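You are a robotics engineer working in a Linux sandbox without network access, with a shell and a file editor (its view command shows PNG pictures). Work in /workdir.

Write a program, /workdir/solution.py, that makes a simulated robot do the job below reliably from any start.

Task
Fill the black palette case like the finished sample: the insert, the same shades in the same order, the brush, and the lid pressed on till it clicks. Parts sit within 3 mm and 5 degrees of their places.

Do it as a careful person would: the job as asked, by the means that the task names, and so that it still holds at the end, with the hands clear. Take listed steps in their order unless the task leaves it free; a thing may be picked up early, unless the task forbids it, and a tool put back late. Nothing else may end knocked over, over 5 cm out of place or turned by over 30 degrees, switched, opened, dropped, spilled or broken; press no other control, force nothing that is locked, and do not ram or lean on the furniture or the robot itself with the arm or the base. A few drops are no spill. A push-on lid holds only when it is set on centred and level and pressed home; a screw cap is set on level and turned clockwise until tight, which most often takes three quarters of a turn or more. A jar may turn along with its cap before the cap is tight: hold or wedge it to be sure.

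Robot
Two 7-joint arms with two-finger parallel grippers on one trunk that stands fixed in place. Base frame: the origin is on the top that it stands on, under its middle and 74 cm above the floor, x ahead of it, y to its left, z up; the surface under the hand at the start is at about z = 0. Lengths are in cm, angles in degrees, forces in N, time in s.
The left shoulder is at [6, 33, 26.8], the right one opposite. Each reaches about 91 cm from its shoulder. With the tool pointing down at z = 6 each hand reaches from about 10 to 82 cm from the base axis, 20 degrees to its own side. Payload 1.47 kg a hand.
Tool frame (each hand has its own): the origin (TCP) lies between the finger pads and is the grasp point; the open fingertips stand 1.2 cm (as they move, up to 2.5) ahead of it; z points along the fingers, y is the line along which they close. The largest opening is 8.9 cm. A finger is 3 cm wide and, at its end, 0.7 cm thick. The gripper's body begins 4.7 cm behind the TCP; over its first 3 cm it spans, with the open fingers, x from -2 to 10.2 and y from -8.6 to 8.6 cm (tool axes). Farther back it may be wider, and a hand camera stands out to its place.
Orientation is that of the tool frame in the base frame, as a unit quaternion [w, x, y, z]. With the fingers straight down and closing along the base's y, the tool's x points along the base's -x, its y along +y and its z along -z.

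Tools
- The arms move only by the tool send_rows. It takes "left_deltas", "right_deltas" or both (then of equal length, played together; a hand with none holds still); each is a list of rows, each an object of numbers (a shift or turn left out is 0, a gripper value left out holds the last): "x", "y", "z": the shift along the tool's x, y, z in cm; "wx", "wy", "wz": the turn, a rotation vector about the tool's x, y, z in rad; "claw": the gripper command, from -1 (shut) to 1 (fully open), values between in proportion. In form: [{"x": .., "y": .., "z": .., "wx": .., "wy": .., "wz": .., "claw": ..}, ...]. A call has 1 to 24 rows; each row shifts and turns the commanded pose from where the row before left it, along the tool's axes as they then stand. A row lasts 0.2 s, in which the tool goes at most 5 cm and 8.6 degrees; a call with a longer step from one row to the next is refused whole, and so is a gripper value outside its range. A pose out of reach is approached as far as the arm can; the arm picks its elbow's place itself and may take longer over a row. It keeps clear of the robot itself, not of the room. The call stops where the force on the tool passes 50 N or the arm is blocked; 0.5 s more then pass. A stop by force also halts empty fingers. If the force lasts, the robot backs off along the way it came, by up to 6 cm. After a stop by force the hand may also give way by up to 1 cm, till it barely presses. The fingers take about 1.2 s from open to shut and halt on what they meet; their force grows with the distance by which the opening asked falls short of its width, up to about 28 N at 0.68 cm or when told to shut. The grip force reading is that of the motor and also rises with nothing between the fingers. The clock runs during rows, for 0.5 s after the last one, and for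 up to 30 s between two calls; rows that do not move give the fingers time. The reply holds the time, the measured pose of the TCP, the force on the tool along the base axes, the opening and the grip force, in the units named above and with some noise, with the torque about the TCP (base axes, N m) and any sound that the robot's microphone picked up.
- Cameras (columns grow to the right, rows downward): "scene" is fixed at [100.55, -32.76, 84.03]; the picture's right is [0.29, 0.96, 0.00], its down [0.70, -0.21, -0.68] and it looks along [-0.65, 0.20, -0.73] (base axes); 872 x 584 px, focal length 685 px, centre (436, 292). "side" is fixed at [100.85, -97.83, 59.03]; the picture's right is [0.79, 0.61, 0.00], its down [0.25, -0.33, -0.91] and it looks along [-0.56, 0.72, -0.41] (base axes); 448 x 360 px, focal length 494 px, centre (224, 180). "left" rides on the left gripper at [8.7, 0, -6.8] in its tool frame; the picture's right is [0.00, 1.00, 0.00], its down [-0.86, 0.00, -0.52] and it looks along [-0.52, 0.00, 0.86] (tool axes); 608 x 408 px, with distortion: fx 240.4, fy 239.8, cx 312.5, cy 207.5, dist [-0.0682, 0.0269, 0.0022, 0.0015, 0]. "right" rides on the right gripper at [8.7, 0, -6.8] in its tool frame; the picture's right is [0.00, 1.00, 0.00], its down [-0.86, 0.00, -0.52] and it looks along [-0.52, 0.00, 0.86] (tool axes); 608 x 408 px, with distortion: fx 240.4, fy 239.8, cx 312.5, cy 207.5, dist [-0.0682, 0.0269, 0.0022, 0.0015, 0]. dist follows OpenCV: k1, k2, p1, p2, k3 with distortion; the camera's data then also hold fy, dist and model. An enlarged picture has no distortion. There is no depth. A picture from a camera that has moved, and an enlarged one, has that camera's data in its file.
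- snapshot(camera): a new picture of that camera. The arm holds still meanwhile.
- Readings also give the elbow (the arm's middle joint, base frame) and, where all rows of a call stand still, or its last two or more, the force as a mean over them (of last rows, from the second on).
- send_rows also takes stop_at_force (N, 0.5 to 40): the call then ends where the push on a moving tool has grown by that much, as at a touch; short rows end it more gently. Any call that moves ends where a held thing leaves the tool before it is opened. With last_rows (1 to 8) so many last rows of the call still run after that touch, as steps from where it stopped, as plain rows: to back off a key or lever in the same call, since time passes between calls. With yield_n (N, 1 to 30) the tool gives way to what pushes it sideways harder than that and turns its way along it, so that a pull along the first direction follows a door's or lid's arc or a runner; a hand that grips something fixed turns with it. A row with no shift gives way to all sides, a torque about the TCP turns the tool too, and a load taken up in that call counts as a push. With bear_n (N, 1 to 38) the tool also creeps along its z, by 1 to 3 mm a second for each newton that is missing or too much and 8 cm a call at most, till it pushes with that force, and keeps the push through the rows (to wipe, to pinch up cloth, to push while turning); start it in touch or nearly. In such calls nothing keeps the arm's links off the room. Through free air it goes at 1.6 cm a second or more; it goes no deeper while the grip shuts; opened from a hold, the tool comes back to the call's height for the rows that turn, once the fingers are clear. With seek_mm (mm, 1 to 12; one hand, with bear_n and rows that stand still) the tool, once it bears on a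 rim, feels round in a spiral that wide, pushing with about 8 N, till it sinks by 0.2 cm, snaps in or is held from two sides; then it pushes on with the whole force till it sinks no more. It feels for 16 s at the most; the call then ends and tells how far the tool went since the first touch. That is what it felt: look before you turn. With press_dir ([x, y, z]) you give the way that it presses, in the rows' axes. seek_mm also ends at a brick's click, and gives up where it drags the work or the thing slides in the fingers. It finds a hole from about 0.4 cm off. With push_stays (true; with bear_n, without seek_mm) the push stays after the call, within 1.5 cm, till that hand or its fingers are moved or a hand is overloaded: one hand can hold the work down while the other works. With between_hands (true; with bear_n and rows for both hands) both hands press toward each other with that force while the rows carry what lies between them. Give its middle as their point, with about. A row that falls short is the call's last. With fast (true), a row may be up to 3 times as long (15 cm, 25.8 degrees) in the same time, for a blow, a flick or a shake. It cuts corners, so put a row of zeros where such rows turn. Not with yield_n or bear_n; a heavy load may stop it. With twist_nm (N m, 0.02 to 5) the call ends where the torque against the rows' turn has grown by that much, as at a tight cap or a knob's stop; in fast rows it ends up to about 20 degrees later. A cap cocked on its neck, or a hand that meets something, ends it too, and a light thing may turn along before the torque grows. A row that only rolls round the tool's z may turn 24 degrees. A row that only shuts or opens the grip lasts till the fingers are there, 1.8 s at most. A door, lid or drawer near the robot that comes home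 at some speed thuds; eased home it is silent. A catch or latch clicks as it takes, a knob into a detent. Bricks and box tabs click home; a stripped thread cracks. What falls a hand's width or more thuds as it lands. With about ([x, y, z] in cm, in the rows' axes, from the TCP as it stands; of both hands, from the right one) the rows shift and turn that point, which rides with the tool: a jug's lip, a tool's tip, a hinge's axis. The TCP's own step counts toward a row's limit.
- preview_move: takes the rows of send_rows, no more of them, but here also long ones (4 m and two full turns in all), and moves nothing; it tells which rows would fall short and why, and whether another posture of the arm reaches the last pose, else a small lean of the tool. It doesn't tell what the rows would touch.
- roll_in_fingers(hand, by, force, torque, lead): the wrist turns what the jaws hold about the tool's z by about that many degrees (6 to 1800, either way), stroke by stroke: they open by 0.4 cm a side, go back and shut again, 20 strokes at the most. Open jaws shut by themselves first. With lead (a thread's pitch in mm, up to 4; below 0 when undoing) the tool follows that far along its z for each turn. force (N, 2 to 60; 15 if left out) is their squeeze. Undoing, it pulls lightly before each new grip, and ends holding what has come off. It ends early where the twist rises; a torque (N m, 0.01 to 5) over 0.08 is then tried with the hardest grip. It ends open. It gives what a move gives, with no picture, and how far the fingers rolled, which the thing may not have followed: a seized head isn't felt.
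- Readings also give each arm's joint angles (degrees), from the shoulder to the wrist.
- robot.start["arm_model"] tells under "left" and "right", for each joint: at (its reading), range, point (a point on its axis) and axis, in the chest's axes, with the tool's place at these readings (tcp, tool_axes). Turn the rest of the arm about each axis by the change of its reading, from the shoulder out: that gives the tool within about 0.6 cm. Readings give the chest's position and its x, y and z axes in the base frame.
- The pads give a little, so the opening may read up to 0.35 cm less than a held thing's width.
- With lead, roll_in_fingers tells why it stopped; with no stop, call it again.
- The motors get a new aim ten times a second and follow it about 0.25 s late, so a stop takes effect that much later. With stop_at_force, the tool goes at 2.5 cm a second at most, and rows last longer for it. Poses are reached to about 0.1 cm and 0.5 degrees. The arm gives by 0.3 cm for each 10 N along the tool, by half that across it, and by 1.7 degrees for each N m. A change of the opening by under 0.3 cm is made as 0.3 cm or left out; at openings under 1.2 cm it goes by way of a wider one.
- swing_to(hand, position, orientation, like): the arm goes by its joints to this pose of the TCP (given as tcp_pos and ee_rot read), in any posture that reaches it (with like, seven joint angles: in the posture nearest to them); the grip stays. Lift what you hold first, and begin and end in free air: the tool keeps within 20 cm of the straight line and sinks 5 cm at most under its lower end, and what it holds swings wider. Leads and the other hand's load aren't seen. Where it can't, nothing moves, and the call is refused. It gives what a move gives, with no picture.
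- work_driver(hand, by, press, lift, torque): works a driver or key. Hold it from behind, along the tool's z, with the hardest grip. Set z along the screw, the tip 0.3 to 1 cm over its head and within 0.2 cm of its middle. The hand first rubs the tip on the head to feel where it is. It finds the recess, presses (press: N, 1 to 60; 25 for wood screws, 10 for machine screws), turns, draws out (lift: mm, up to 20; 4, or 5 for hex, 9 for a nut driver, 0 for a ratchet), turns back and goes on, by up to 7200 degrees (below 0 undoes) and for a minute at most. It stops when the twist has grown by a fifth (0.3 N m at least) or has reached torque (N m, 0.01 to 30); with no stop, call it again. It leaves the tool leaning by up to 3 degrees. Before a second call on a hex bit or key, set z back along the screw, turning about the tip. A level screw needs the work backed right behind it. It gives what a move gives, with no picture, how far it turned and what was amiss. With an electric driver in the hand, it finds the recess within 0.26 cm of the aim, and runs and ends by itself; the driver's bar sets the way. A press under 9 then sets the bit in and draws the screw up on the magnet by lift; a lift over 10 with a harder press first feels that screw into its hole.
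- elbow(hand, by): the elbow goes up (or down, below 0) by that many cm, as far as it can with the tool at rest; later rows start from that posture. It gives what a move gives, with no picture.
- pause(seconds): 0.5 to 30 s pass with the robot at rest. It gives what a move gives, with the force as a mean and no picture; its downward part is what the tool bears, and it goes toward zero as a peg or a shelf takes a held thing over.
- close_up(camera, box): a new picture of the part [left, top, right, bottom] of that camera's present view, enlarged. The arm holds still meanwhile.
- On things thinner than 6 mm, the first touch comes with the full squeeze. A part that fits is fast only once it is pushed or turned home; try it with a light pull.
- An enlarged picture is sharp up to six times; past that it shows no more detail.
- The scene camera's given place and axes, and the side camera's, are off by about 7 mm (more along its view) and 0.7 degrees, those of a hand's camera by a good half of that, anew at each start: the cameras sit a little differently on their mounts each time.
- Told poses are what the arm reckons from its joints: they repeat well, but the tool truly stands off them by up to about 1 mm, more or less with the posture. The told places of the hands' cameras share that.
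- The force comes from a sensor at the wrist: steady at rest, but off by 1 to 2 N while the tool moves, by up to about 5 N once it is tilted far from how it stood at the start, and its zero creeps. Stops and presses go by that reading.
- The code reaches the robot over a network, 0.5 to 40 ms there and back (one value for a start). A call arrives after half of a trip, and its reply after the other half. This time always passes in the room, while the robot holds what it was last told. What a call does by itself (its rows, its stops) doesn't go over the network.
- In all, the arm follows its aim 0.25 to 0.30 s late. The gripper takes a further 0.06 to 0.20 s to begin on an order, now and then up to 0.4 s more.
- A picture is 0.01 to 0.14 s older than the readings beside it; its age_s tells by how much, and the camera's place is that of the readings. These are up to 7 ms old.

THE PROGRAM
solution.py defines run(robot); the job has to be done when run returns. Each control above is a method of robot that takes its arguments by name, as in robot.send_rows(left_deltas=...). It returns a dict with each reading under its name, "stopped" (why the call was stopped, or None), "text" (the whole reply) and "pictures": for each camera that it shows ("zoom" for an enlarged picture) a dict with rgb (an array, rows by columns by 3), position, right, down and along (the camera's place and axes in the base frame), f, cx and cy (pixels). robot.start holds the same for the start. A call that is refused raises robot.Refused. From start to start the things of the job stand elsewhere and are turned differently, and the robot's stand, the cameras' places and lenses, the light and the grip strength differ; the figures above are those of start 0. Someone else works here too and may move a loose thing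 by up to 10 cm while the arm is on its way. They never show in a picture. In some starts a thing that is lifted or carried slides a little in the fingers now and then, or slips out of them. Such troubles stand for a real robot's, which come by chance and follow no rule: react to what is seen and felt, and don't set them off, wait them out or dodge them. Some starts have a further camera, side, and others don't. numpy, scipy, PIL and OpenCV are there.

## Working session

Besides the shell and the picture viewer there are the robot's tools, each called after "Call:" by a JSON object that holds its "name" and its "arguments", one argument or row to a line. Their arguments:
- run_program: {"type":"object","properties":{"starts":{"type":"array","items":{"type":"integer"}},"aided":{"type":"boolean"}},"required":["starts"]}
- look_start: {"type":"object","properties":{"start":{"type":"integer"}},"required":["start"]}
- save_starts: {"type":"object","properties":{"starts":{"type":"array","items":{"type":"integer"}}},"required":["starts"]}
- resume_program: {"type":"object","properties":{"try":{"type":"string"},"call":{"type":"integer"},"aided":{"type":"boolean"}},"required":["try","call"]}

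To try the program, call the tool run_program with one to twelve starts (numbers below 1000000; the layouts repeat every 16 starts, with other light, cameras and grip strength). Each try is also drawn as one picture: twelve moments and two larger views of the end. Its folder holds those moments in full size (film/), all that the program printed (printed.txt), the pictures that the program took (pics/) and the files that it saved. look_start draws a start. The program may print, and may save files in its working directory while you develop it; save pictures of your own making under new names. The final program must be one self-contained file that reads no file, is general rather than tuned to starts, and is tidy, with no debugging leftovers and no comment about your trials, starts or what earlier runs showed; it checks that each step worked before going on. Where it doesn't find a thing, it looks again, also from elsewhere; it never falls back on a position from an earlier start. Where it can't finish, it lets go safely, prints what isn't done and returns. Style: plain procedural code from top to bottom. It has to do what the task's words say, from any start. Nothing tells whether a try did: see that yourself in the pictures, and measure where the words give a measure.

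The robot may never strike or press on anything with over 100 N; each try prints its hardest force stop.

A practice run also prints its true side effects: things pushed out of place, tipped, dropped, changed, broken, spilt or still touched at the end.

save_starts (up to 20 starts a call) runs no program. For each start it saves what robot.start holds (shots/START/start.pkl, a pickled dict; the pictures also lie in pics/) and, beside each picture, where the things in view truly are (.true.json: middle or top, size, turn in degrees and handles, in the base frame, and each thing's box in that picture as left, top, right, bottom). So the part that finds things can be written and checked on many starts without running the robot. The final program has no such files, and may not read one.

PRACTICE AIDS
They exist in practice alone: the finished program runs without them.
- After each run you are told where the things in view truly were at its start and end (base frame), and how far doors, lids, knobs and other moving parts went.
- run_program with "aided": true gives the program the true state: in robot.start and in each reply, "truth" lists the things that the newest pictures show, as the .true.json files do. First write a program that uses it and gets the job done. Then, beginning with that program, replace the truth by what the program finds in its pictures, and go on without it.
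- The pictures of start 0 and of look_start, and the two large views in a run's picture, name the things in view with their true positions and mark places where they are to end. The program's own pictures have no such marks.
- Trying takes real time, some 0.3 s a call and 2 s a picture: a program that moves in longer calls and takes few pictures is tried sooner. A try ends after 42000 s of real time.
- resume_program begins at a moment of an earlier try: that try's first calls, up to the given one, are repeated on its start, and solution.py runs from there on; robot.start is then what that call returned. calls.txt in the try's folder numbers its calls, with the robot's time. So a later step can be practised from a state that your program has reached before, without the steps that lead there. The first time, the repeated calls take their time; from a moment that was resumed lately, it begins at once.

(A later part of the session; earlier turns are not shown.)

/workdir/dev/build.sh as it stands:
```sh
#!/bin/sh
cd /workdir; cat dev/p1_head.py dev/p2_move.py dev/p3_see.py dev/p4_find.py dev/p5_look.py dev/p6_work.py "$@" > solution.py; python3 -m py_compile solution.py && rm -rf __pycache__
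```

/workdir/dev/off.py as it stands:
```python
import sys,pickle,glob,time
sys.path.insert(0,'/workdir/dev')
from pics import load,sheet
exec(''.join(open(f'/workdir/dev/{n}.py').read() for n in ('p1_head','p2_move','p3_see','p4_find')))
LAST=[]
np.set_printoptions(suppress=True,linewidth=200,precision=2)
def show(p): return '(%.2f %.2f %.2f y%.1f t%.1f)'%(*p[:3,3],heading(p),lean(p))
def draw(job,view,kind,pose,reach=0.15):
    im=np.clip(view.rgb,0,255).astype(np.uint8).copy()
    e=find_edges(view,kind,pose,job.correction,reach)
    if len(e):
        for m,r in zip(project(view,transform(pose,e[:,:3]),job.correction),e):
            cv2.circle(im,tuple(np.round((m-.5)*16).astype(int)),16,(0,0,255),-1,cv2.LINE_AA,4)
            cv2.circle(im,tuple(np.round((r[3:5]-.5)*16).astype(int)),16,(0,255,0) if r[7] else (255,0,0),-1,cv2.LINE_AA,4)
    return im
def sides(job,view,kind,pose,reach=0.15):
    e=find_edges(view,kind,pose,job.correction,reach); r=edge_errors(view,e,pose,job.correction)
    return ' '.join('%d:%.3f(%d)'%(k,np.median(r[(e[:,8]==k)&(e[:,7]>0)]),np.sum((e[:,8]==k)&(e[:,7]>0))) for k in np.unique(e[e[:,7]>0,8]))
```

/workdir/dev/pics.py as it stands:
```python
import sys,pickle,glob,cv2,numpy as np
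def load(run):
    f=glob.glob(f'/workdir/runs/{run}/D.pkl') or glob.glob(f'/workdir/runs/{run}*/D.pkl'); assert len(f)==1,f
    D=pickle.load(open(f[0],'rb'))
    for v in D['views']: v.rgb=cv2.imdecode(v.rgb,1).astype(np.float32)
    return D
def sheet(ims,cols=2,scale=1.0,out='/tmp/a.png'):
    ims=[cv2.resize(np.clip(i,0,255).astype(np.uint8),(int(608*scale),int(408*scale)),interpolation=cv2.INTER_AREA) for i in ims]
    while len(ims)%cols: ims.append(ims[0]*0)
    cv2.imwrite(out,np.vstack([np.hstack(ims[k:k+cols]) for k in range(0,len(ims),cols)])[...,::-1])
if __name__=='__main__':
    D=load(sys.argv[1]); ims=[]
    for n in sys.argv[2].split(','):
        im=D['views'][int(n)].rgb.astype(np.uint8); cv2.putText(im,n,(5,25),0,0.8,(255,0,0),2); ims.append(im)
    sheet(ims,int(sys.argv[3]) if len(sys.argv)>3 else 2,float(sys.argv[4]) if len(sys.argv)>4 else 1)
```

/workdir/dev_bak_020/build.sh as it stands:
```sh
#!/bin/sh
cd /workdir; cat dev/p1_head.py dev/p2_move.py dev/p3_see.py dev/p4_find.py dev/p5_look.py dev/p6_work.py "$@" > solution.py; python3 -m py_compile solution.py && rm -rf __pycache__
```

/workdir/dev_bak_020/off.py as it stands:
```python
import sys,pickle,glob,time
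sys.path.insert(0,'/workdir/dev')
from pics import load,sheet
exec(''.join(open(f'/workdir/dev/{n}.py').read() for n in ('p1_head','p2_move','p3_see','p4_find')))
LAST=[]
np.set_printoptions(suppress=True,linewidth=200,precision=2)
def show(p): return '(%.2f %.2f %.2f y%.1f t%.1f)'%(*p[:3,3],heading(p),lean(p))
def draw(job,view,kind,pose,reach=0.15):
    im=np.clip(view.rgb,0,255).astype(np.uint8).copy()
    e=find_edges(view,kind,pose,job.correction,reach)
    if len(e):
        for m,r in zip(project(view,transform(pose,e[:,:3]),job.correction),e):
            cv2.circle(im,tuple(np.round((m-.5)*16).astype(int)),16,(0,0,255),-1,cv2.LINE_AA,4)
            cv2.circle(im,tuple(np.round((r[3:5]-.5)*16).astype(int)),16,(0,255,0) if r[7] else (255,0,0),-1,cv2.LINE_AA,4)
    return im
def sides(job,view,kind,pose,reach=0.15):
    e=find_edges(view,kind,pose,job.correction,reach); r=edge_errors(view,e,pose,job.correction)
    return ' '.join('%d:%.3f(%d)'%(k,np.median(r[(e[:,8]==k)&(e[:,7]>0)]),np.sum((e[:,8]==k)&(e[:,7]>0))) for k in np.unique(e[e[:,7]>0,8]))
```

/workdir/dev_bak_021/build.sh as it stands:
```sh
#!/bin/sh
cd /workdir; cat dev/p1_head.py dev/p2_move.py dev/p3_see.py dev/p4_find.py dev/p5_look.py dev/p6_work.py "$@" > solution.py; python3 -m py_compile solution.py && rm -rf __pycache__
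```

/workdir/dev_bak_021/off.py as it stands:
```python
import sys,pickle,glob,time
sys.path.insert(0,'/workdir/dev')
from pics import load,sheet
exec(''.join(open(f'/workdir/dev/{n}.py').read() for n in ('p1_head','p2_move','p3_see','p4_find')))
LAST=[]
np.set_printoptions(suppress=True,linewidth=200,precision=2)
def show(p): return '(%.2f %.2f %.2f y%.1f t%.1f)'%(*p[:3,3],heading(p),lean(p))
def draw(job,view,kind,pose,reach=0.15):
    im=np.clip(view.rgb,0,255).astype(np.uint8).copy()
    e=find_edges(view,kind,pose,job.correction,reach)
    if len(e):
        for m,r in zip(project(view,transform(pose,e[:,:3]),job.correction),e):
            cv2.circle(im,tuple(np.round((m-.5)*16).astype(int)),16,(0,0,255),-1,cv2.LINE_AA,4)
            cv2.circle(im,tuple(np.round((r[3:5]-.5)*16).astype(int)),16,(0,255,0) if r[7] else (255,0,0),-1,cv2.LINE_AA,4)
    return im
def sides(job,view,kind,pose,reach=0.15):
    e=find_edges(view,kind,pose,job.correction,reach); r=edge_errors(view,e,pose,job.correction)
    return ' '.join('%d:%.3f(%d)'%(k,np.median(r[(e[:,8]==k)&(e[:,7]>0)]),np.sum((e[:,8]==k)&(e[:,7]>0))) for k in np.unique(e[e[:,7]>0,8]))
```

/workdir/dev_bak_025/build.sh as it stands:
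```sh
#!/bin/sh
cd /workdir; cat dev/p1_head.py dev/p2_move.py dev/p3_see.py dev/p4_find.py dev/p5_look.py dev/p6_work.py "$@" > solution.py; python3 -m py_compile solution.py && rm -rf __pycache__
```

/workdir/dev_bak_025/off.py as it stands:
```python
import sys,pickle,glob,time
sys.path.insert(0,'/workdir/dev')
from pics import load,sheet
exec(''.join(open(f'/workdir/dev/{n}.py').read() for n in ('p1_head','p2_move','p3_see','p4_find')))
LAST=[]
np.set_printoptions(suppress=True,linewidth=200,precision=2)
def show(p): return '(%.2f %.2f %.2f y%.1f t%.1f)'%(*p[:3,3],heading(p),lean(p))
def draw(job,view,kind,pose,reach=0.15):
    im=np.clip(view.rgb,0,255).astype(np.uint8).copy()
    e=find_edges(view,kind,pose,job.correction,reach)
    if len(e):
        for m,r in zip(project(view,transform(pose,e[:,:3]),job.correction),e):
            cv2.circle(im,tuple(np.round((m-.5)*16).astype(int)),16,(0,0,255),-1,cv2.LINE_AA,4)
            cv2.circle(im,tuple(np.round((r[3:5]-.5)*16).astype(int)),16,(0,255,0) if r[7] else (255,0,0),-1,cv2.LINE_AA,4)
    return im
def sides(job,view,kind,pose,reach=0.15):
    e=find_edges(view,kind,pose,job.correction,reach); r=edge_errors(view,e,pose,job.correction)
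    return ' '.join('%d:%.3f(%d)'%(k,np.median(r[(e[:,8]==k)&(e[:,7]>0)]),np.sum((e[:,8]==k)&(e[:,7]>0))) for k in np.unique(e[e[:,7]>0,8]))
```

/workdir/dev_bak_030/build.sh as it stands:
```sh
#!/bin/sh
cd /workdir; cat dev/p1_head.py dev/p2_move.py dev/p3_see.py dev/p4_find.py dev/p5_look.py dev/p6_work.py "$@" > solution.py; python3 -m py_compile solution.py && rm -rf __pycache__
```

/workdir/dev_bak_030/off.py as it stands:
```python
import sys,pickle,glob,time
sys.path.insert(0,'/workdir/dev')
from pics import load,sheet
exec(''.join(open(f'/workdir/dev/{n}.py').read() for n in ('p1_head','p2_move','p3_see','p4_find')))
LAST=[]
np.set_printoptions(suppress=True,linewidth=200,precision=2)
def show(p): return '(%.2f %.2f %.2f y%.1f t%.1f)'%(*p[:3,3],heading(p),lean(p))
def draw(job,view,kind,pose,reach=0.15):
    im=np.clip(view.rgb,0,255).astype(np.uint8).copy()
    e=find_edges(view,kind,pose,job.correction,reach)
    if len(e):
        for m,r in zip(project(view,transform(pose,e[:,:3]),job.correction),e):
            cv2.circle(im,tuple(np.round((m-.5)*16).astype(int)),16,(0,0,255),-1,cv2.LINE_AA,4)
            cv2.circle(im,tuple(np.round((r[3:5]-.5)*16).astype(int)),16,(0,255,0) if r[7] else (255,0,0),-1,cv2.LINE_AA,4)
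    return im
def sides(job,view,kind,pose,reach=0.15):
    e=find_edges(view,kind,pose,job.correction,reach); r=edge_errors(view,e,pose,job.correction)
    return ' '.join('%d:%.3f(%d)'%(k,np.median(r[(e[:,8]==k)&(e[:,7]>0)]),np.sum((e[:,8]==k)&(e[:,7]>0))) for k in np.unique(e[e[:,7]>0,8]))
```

```bash
cd /workdir && ls -la /tmp/pan_*.pkl && cat > /tmp/t3.py <<'E'
exec(open('/workdir/dev/off.py').read())
A=pickle.load(open('/tmp/pan_0_0.pkl','rb'))
for name in sys.argv[1:]:
    B=pickle.load(open('/tmp/pan_%s.pkl'%name,'rb'))
    print('==',name,len(B))
    for nv in (1,2):
        qa=np.array([a[7] for a in A if a[2]==nv]); qb=np.array([b[7] for b in B if b[2]==nv])
        print(nv,len(qa),'old',np.percentile(qa,[0,1,5,10,50]),'new',np.percentile(qb,[0,1,5,10,50]))
    for a,b in zip(A,B):
        d=np.linalg.norm(a[6][:3,3]-b[6][:3,3])
        if abs(a[7]-b[7])>0.08 or (a[2]==2 and d>0.05): print(a[0],a[1],a[9],a[3],show(a[6]),'%.2f'%a[7],'->',show(b[6]),'%.2f'%b[7],b[8].round())
E
python3 /tmp/t3.py 2.5_0.1
```

```text
-rw-r--r-- 1 agent agent 380650 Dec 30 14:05 /tmp/pan_0_0.pkl
-rw-r--r-- 1 agent agent 380650 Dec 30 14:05 /tmp/pan_2.5_0.1.pkl
== 2.5_0.1 839
1 626 old [0. 0. 0. 0. 1.] new [0.   0.   0.02 0.02 0.58]
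2 213 old [0.68 0.82 1.   1.   1.  ] new [0.75 0.82 1.   1.   1.  ]
032_start64 25 [32] (0.55, 0.12, 12.0) (41.60 -20.93 4.10 y-45.1 t0.2) 1.00 -> (41.60 -20.92 4.09 y-45.1 t0.6) 0.83 [120.  71.  83.]
032_start64 27 [34] (0.4, 0.1, 2.0) (42.42 -20.19 6.16 y-45.1 t0.2) 0.00 -> (41.91 -20.29 6.17 y-45.1 t0.5) 0.10 [154. 148. 138.]
032_start64 35 [41] (0.55, 0.12, 12.0) (39.58 -18.63 4.04 y-45.2 t0.5) 1.00 -> (39.58 -18.62 4.04 y-45.2 t0.2) 0.83 [127. 114.  91.]
032_start64 45 [50] (0.55, 0.12, 12.0) (37.30 -16.47 4.10 y-45.1 t0.6) 1.00 -> (37.30 -16.46 4.09 y-45.1 t0.3) 0.70 [65. 44. 81.]
032_start64 55 [59] (0.55, 0.12, 12.0) (35.13 -14.24 4.11 y-45.2 t0.5) 1.00 -> (35.13 -14.24 4.11 y-45.2 t0.4) 0.71 [126.  62.  34.]
032_start64 65 [68] (0.55, 0.12, 12.0) (33.09 -12.30 4.20 y134.5 t0.6) 1.00 -> (33.09 -12.30 4.20 y134.5 t0.6) 0.43 [65. 45. 35.]
032_start65 29 [32] (0.55, 0.12, 12.0) (45.16 -24.44 4.12 y-44.9 t0.6) 1.00 -> (45.16 -24.43 4.12 y-44.9 t0.3) 0.92 [137.  78.  91.]
032_start65 39 [41] (0.55, 0.12, 12.0) (43.03 -22.05 4.04 y-44.9 t0.8) 1.00 -> (43.03 -22.04 4.03 y-44.9 t0.5) 0.64 [131. 112.  90.]
032_start65 49 [50] (0.55, 0.12, 12.0) (40.92 -19.99 4.05 y-45.1 t0.8) 1.00 -> (40.92 -19.99 4.05 y-45.1 t0.7) 0.58 [60. 38. 72.]
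032_start65 59 [59] (0.55, 0.12, 12.0) (38.61 -17.69 4.03 y-44.7 t1.1) 1.00 -> (38.61 -17.69 4.03 y-44.7 t0.9) 0.58 [138.  65.  36.]
032_start65 69 [68] (0.55, 0.12, 12.0) (36.40 -15.59 4.09 y-44.9 t0.5) 1.00 -> (36.40 -15.59 4.09 y-44.9 t0.4) 0.58 [64. 42. 34.]
032_start66 33 [39] (0.55, 1.0, 12.0) (44.76 -29.28 3.04 y-0.0 t0.1) 0.93 -> (44.73 -29.27 2.99 y0.0 t0.7) 0.73 [254. 254. 225.]
032_start66 65 [68] (0.55, 0.12, 12.0) (32.77 -12.52 4.05 y135.3 t0.8) 1.00 -> (32.78 -12.52 4.05 y135.3 t1.0) 0.82 [78. 56. 45.]
032_start67 25 [32] (0.55, 0.12, 12.0) (41.53 -20.87 4.07 y-45.1 t0.6) 1.00 -> (41.53 -20.87 4.07 y-45.1 t0.5) 0.87 [134.  80.  92.]
032_start67 35 [41] (0.55, 0.12, 12.0) (39.35 -18.63 4.16 y-44.9 t0.6) 1.00 -> (39.35 -18.62 4.16 y-44.9 t0.4) 0.90 [120. 107.  85.]
032_start67 55 [59] (0.55, 0.12, 12.0) (35.05 -14.32 4.05 y-45.3 t1.0) 1.00 -> (35.05 -14.31 4.05 y-45.3 t1.0) 0.71 [116.  57.  31.]
032_start67 65 [68] (0.55, 0.12, 12.0) (32.92 -12.10 4.06 y134.7 t0.5) 1.00 -> (32.91 -12.10 4.06 y134.7 t0.9) 0.58 [63. 43. 34.]
032_start68 69 [68] (0.55, 0.12, 12.0) (33.07 -12.46 3.92 y135.2 t0.7) 1.00 -> (33.08 -12.46 3.92 y135.2 t0.8) 0.74 [76. 56. 46.]
032_start69 25 [32] (0.55, 0.12, 12.0) (41.61 -20.92 3.99 y-44.8 t0.7) 1.00 -> (41.61 -20.91 3.98 y-44.8 t0.4) 0.81 [108.  64.  83.]
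032_start69 35 [41] (0.55, 0.12, 12.0) (39.52 -18.71 4.11 y-44.9 t0.7) 1.00 -> (39.52 -18.71 4.11 y-44.9 t0.5) 0.78 [116. 105.  93.]
032_start69 45 [50] (0.55, 0.12, 12.0) (37.35 -16.64 4.15 y-44.8 t0.3) 1.00 -> (37.35 -16.64 4.15 y-44.8 t0.3) 0.67 [56. 37. 78.]
032_start69 55 [59] (0.55, 0.12, 12.0) (35.17 -14.33 4.01 y-45.0 t0.9) 1.00 -> (35.17 -14.33 4.01 y-45.0 t0.8) 0.56 [131.  65.  39.]
032_start69 65 [68] (0.55, 0.12, 12.0) (32.98 -12.16 4.24 y135.2 t0.4) 1.00 -> (32.97 -12.16 4.25 y135.2 t0.9) 0.36 [63. 44. 39.]
032_start70 25 [32] (0.55, 0.12, 12.0) (41.60 -20.73 4.13 y-44.7 t0.4) 1.00 -> (41.60 -20.72 4.12 y-44.7 t0.2) 0.81 [112.  71.  87.]
032_start70 35 [41] (0.55, 0.12, 12.0) (39.52 -18.64 4.13 y-44.7 t0.5) 1.00 -> (39.52 -18.63 4.12 y-44.7 t0.3) 0.81 [105. 101.  85.]
032_start70 45 [50] (0.55, 0.12, 12.0) (37.29 -16.56 4.14 y-44.7 t0.3) 1.00 -> (37.29 -16.56 4.14 y-44.7 t0.3) 0.90 [56. 39. 78.]
032_start70 55 [59] (0.55, 0.12, 12.0) (35.10 -14.33 4.13 y-44.4 t0.8) 1.00 -> (35.09 -14.32 4.12 y-44.4 t0.7) 0.67 [110.  57.  33.]
032_start70 65 [68] (0.55, 0.12, 12.0) (32.84 -12.27 4.19 y135.3 t0.2) 0.91 -> (32.83 -12.27 4.19 y135.3 t0.5) 0.68 [51. 37. 31.]
032_start71 25 [32] (0.55, 0.12, 12.0) (41.72 -21.14 4.00 y-45.0 t0.2) 1.00 -> (41.72 -21.13 4.00 y-45.0 t0.1) 0.87 [109.  63.  73.]
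032_start71 35 [41] (0.55, 0.12, 12.0) (39.43 -18.79 4.08 y-44.9 t0.1) 1.00 -> (39.43 -18.79 4.08 y-44.9 t0.1) 0.87 [108.  95.  74.]
032_start71 45 [50] (0.55, 0.12, 12.0) (37.27 -16.74 4.09 y-45.0 t0.5) 1.00 -> (37.27 -16.74 4.09 y-45.0 t0.5) 0.73 [55. 36. 66.]
032_start71 55 [59] (0.55, 0.12, 12.0) (35.04 -14.37 4.05 y-44.7 t0.3) 1.00 -> (35.04 -14.37 4.05 y-44.7 t0.3) 0.73 [114.  56.  30.]
032_start71 65 [68] (0.55, 0.12, 12.0) (33.03 -12.38 4.18 y135.2 t0.7) 1.00 -> (33.03 -12.38 4.18 y135.2 t0.6) 0.74 [61. 41. 33.]
032_start72 45 [50] (0.55, 0.12, 12.0) (37.35 -16.57 4.13 y-45.0 t0.4) 1.00 -> (37.35 -16.56 4.12 y-45.0 t0.1) 0.87 [63. 42. 76.]
032_start72 55 [59] (0.55, 0.12, 12.0) (35.15 -14.52 3.99 y-44.6 t0.3) 1.00 -> (35.15 -14.51 3.98 y-44.6 t0.5) 0.87 [124.  62.  35.]
032_start72 65 [68] (0.55, 0.12, 12.0) (33.07 -12.44 4.02 y135.2 t0.5) 1.00 -> (33.09 -12.44 4.01 y135.2 t0.8) 0.52 [66. 44. 35.]
032_start74 29 [32] (0.55, 0.12, 12.0) (41.65 -21.18 4.09 y-44.9 t0.7) 1.00 -> (41.65 -21.18 4.09 y-44.9 t0.8) 0.87 [108.  69.  85.]
032_start74 39 [41] (0.55, 0.12, 12.0) (39.33 -18.78 4.14 y-45.0 t0.9) 1.00 -> (39.33 -18.78 4.14 y-45.0 t1.0) 0.78 [121. 118.  99.]
032_start74 49 [50] (0.55, 0.12, 12.0) (37.30 -16.67 4.16 y-44.9 t0.3) 1.00 -> (37.30 -16.66 4.15 y-44.9 t0.3) 0.62 [54. 39. 77.]
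032_start74 59 [59] (0.55, 0.12, 12.0) (35.03 -14.52 4.01 y-45.0 t0.3) 1.00 -> (35.03 -14.52 4.01 y-45.0 t0.2) 0.67 [119.  63.  35.]
032_start74 69 [68] (0.55, 0.12, 12.0) (32.94 -12.39 4.17 y135.0 t1.4) 1.00 -> (32.93 -12.38 4.18 y135.0 t1.7) 0.73 [59. 45. 39.]
032_start75 25 [32] (0.55, 0.12, 12.0) (41.65 -20.84 3.99 y-45.1 t0.8) 1.00 -> (41.65 -20.83 3.99 y-45.1 t0.5) 0.75 [154.  96. 111.]
032_start75 34 [39, 40] (0.4, 1.0, 12.0) (44.52 -29.01 2.55 y0.1 t5.2) 0.82 -> (44.51 -28.99 2.51 y0.0 t4.1) 0.81 [254. 254. 253.]
032_start75 35 [41] (0.55, 0.12, 12.0) (39.27 -18.59 4.08 y-45.1 t0.6) 1.00 -> (39.27 -18.59 4.08 y-45.1 t0.4) 0.58 [147. 136. 109.]
032_start75 37 [43] (0.4, 0.1, 2.0) (40.15 -17.94 6.13 y-44.7 t0.6) 0.00 -> (40.50 -18.48 6.14 y-44.7 t0.5) 0.11 [212. 210. 200.]
032_start75 45 [48] (0.55, 1.0, 12.0) (43.90 -19.49 1.26 y0.0 t5.0) 0.20 -> (44.13 -19.85 1.04 y-0.3 t8.9) 0.11 [243. 242. 229.]
032_start75 57 [53] (0.55, 1.0, 12.0) (32.14 -11.76 3.09 y0.3 t8.0) 0.46 -> (32.38 -11.82 2.64 y0.1 t9.3) 0.37 [254. 254. 253.]
032_start75 58 [53] (0.55, 1.0, 12.0) (31.89 -12.06 2.98 y0.1 t7.2) 0.22 -> (32.37 -11.81 2.66 y0.1 t9.2) 0.37 [254. 254. 253.]
032_start75 69 [58] (0.55, 1.0, 12.0) (50.07 -5.97 0.98 y-0.0 t0.7) 0.10 -> (50.13 -6.01 0.96 y0.2 t6.9) 0.23 [184. 164. 134.]
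032_start75 72 [60] (0.55, 1.0, 12.0) (43.37 -19.81 1.44 y0.1 t5.6) 0.25 -> (42.98 -19.46 1.10 y0.5 t12.0) 0.33 [252. 252. 239.]
032_start75 73 [61] (0.55, 1.0, 12.0) (43.75 -19.33 1.21 y0.0 t3.2) 0.21 -> (43.86 -19.56 0.99 y-0.2 t6.6) 0.08 [175. 173. 162.]
032_start75 80 [67] (0.55, 1.0, 12.0) (32.23 -12.23 2.69 y0.0 t0.5) 0.20 -> (32.90 -12.12 2.35 y-0.0 t2.7) 0.86 [231. 229. 216.]
032_start75 83 [68] (0.55, 1.0, 12.0) (29.86 -13.94 2.63 y0.0 t1.9) 0.06 -> (29.70 -13.88 3.53 y0.0 t3.3) 0.22 [202. 184. 152.]
032_start75 84 [68] (0.55, 1.0, 12.0) (29.86 -13.94 2.69 y0.1 t3.8) 0.06 -> (29.70 -13.87 3.55 y0.0 t5.8) 0.23 [202. 185. 151.]
032_start75 96 [74] (0.55, 1.0, 12.0) (42.93 -18.67 4.03 y0.1 t10.3) 0.26 -> (42.43 -18.55 3.17 y-0.1 t3.9) 0.17 [180. 179. 168.]
032_start75 113 [85] (0.55, 1.0, 12.0) (43.89 -19.77 2.03 y-0.1 t5.7) 0.29 -> (43.79 -19.88 2.06 y-0.2 t7.0) 0.17 [254. 254. 254.]
032_start75 122 [87] (0.55, 1.0, 12.0) (32.57 -12.28 1.75 y0.3 t9.1) 0.19 -> (32.58 -11.80 2.40 y0.1 t5.8) 0.42 [254. 254. 253.]
032_start75 123 [87] (0.55, 1.0, 12.0) (34.62 -10.26 1.09 y0.7 t12.9) 0.44 -> (34.74 -10.47 0.69 y0.5 t11.0) 0.32 [254. 254. 250.]
032_start75 124 [87] (0.55, 1.0, 12.0) (34.65 -10.30 1.01 y0.7 t13.8) 0.38 -> (34.78 -10.49 0.61 y0.5 t11.8) 0.28 [254. 254. 250.]
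032_start75 129 [90] (0.55, 1.0, 12.0) (44.38 -20.23 1.56 y0.7 t14.3) 0.52 -> (44.41 -20.35 1.39 y0.7 t12.9) 0.41 [254. 254. 254.]
032_start75 130 [90] (0.55, 1.0, 12.0) (44.19 -20.14 1.84 y1.4 t16.0) 0.52 -> (44.27 -20.27 1.60 y1.8 t14.5) 0.39 [254. 254. 254.]
033_start75 25 [32] (0.55, 0.12, 12.0) (41.65 -20.78 4.02 y-45.0 t1.0) 1.00 -> (41.65 -20.78 4.01 y-45.0 t0.8) 0.61 [132.  81.  94.]
033_start75 33 [39] (0.55, 1.0, 12.0) (44.52 -29.01 2.55 y0.1 t7.0) 0.93 -> (44.61 -29.03 2.71 y0.1 t4.6) 0.81 [254. 255. 224.]
033_start75 34 [39, 40] (0.4, 1.0, 12.0) (44.51 -29.00 2.53 y0.0 t6.3) 0.85 -> (44.53 -29.02 2.56 y0.0 t7.5) 0.75 [255. 254. 222.]
033_start75 35 [41] (0.55, 0.12, 12.0) (39.37 -18.50 4.24 y-45.1 t0.5) 1.00 -> (39.37 -18.49 4.23 y-45.1 t0.6) 0.52 [135. 124.  99.]
033_start75 45 [50] (0.55, 0.12, 12.0) (37.28 -16.45 4.05 y-45.1 t0.3) 1.00 -> (37.27 -16.45 4.04 y-45.1 t0.2) 0.52 [75. 51. 94.]
033_start75 55 [59] (0.55, 0.12, 12.0) (35.11 -14.29 4.11 y-45.1 t0.2) 1.00 -> (35.11 -14.29 4.11 y-45.1 t0.2) 0.50 [146.  75.  40.]
033_start75 57 [61] (0.4, 0.1, 2.0) (35.96 -13.93 6.17 y-45.0 t0.7) 0.08 -> (35.97 -13.90 6.16 y-45.0 t0.8) 0.16 [220. 218. 207.]
033_start75 65 [68] (0.55, 0.12, 12.0) (32.82 -12.10 4.18 y135.3 t0.9) 1.00 -> (32.81 -12.10 4.18 y135.3 t1.0) 0.40 [78. 56. 45.]
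033_start76 25 [32] (0.55, 0.12, 12.0) (48.70 -27.89 4.10 y-45.0 t0.4) 1.00 -> (48.70 -27.89 4.10 y-45.0 t0.5) 0.90 [135.  83.  97.]
033_start76 35 [41] (0.55, 0.12, 12.0) (46.50 -25.55 4.22 y-45.0 t0.1) 1.00 -> (46.50 -25.54 4.21 y-45.0 t0.4) 0.83 [153. 141. 113.]
033_start76 45 [50] (0.55, 0.12, 12.0) (44.27 -23.54 4.14 y-44.9 t0.2) 1.00 -> (44.27 -23.54 4.14 y-44.9 t0.3) 0.90 [66. 45. 85.]
033_start76 47 [52] (0.4, 0.1, 2.0) (45.03 -22.81 6.18 y-44.9 t0.2) 0.00 -> (44.65 -23.11 6.19 y-44.9 t0.5) 0.10 [188. 184. 173.]
033_start76 55 [59] (0.55, 0.12, 12.0) (42.12 -21.35 4.11 y-45.0 t0.6) 1.00 -> (42.12 -21.35 4.11 y-45.0 t0.7) 0.87 [137.  69.  37.]
033_start76 65 [68] (0.55, 0.12, 12.0) (39.89 -19.16 4.18 y-45.0 t0.1) 1.00 -> (39.89 -19.16 4.18 y-45.0 t0.2) 0.71 [70. 50. 40.]
033_start77 51 [52] (0.4, 0.1, 2.0) (37.78 -15.82 6.10 y-45.2 t0.7) 0.00 -> (37.70 -15.73 6.12 y-45.2 t0.6) 0.08 [160. 157. 158.]
033_start78 35 [41] (0.55, 0.12, 12.0) (46.74 -25.75 4.08 y-45.2 t0.9) 1.00 -> (46.74 -25.75 4.08 y-45.2 t0.8) 0.90 [122. 111.  93.]
033_start78 45 [50] (0.55, 0.12, 12.0) (44.44 -23.56 4.24 y-44.7 t1.2) 1.00 -> (44.43 -23.55 4.23 y-44.7 t0.7) 0.83 [57. 39. 75.]
033_start78 55 [59] (0.55, 0.12, 12.0) (42.31 -21.25 4.09 y-45.5 t0.9) 1.00 -> (42.31 -21.25 4.09 y-45.5 t0.7) 0.64 [117.  58.  32.]
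033_start78 65 [68] (0.55, 0.12, 12.0) (40.22 -19.16 4.19 y-45.3 t1.2) 1.00 -> (40.22 -19.17 4.19 y-45.3 t1.4) 0.60 [56. 39. 32.]
033_start81 39 [41] (0.55, 0.12, 12.0) (43.02 -22.34 4.10 y-45.2 t0.6) 1.00 -> (43.02 -22.34 4.10 y-45.2 t0.6) 0.87 [146. 132. 106.]
033_start81 59 [59] (0.55, 0.12, 12.0) (38.30 -17.85 4.02 y-45.2 t0.4) 1.00 -> (38.30 -17.85 4.02 y-45.2 t0.5) 0.87 [152.  76.  42.]
033_start81 61 [61] (0.4, 0.1, 2.0) (39.59 -17.61 6.06 y-45.1 t0.3) 0.05 -> (39.53 -17.66 6.07 y-45.1 t0.1) 0.14 [211. 204. 194.]
033_start81 69 [68] (0.55, 0.12, 12.0) (36.42 -15.87 3.96 y-45.2 t0.4) 1.00 -> (36.42 -15.86 3.96 y-45.2 t0.5) 0.78 [71. 50. 41.]
033_start82 25 [32] (0.55, 0.12, 12.0) (41.42 -20.67 4.10 y-45.0 t0.4) 1.00 -> (41.42 -20.66 4.09 y-45.0 t0.2) 0.58 [116.  70.  81.]
033_start82 35 [41] (0.55, 0.12, 12.0) (39.17 -18.40 4.08 y-45.8 t0.2) 1.00 -> (39.17 -18.40 4.08 y-45.8 t0.6) 0.52 [134. 122.  96.]
033_start82 45 [50] (0.55, 0.12, 12.0) (37.17 -16.41 4.22 y-45.0 t0.8) 1.00 -> (37.17 -16.41 4.22 y-45.0 t0.8) 0.67 [67. 44. 83.]
033_start82 55 [59] (0.55, 0.12, 12.0) (35.07 -14.29 4.15 y-45.4 t0.7) 1.00 -> (35.07 -14.29 4.14 y-45.4 t0.6) 0.56 [134.  67.  35.]
033_start82 65 [68] (0.55, 0.12, 12.0) (32.76 -11.80 4.07 y135.0 t0.4) 1.00 -> (32.75 -11.80 4.08 y135.0 t0.5) 0.92 [64. 44. 36.]
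033_start83 29 [32] (0.55, 0.12, 12.0) (41.59 -21.01 3.98 y-45.0 t0.2) 1.00 -> (41.59 -21.01 3.98 y-45.0 t0.3) 0.87 [115.  68.  79.]
033_start83 39 [41] (0.55, 0.12, 12.0) (39.29 -18.71 4.06 y-44.7 t0.4) 1.00 -> (39.29 -18.70 4.06 y-44.7 t0.2) 0.90 [123. 110.  88.]
033_start83 49 [50] (0.55, 0.12, 12.0) (37.21 -16.61 4.04 y-44.7 t0.5) 1.00 -> (37.20 -16.60 4.04 y-44.7 t0.1) 0.67 [63. 42. 76.]
033_start83 59 [59] (0.55, 0.12, 12.0) (34.99 -14.44 4.09 y-45.0 t0.1) 1.00 -> (34.99 -14.44 4.08 y-45.0 t0.2) 0.62 [120.  59.  32.]
033_start83 69 [68] (0.55, 0.12, 12.0) (32.97 -12.46 4.09 y135.2 t0.6) 1.00 -> (32.97 -12.46 4.09 y135.2 t0.6) 0.42 [72. 51. 40.]
033_start85 34 [39, 40] (0.4, 1.0, 12.0) (44.28 -29.06 2.44 y0.1 t5.1) 0.68 -> (44.25 -29.02 2.47 y-0.0 t1.6) 0.94 [246. 221. 186.]
033_start85 47 [52] (0.4, 0.1, 2.0) (37.83 -15.81 6.03 y-45.0 t0.6) 0.00 -> (37.12 -15.55 6.05 y-45.0 t0.8) 0.12 [188. 174. 164.]
033_start86 25 [32] (0.55, 0.12, 12.0) (41.44 -20.77 4.06 y-45.0 t0.7) 1.00 -> (41.44 -20.76 4.05 y-45.0 t0.6) 0.73 [127.  77.  91.]
033_start86 45 [50] (0.55, 0.12, 12.0) (37.13 -16.39 4.10 y-45.0 t0.6) 1.00 -> (37.13 -16.39 4.09 y-45.0 t0.5) 0.60 [66. 44. 84.]
033_start86 58 [61] (0.4, 0.1, 2.0) (34.11 -15.02 6.09 y-45.0 t0.6) 0.02 -> (34.97 -14.90 6.10 y-45.0 t0.5) 0.13 [147. 143. 137.]
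033_start86 65 [68] (0.55, 0.12, 12.0) (32.75 -11.92 4.13 y135.1 t0.1) 1.00 -> (32.74 -11.91 4.13 y135.1 t0.4) 0.85 [65. 46. 38.]
033_start87 25 [32] (0.55, 0.12, 12.0) (41.47 -20.96 4.07 y-45.0 t0.6) 1.00 -> (41.47 -20.96 4.06 y-45.0 t0.6) 0.87 [142.  87. 105.]
033_start87 35 [41] (0.55, 0.12, 12.0) (39.33 -18.91 4.08 y-45.0 t0.2) 1.00 -> (39.33 -18.90 4.08 y-45.0 t0.4) 0.73 [137. 124. 104.]
033_start87 45 [50] (0.55, 0.12, 12.0) (37.15 -16.51 4.15 y-45.0 t0.2) 1.00 -> (37.15 -16.51 4.15 y-45.0 t0.3) 0.87 [65. 44. 85.]
033_start87 65 [68] (0.55, 0.12, 12.0) (32.63 -12.16 4.02 y134.8 t0.5) 1.00 -> (32.63 -12.16 4.03 y134.8 t0.8) 0.82 [62. 43. 37.]
```

```bash
cd /workdir && dev/build.sh && wc -l solution.py && grep -n -i -E "debug|log\(|pickle|open\(|truth|trial|start[0-9]" solution.py | grep -v "np.log" ; python3 -m pyflakes solution.py 2>&1 | head; md5sum solution.py; tail -5 solution.py
```

```text
1295 solution.py
python3.13: No module named pyflakes
730a895ebcf27f9bd457515503f011fa  solution.py
            fit_in(job, part)
        print("Done: the case is filled like the sample and its lid has clicked shut.")
    except (GiveUp, robot.Refused) as trouble:
        print(f"Stopped: {trouble}. Not done: {', '.join(part.name for part in parts if not part.done)}.")
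    withdraw(job)
```

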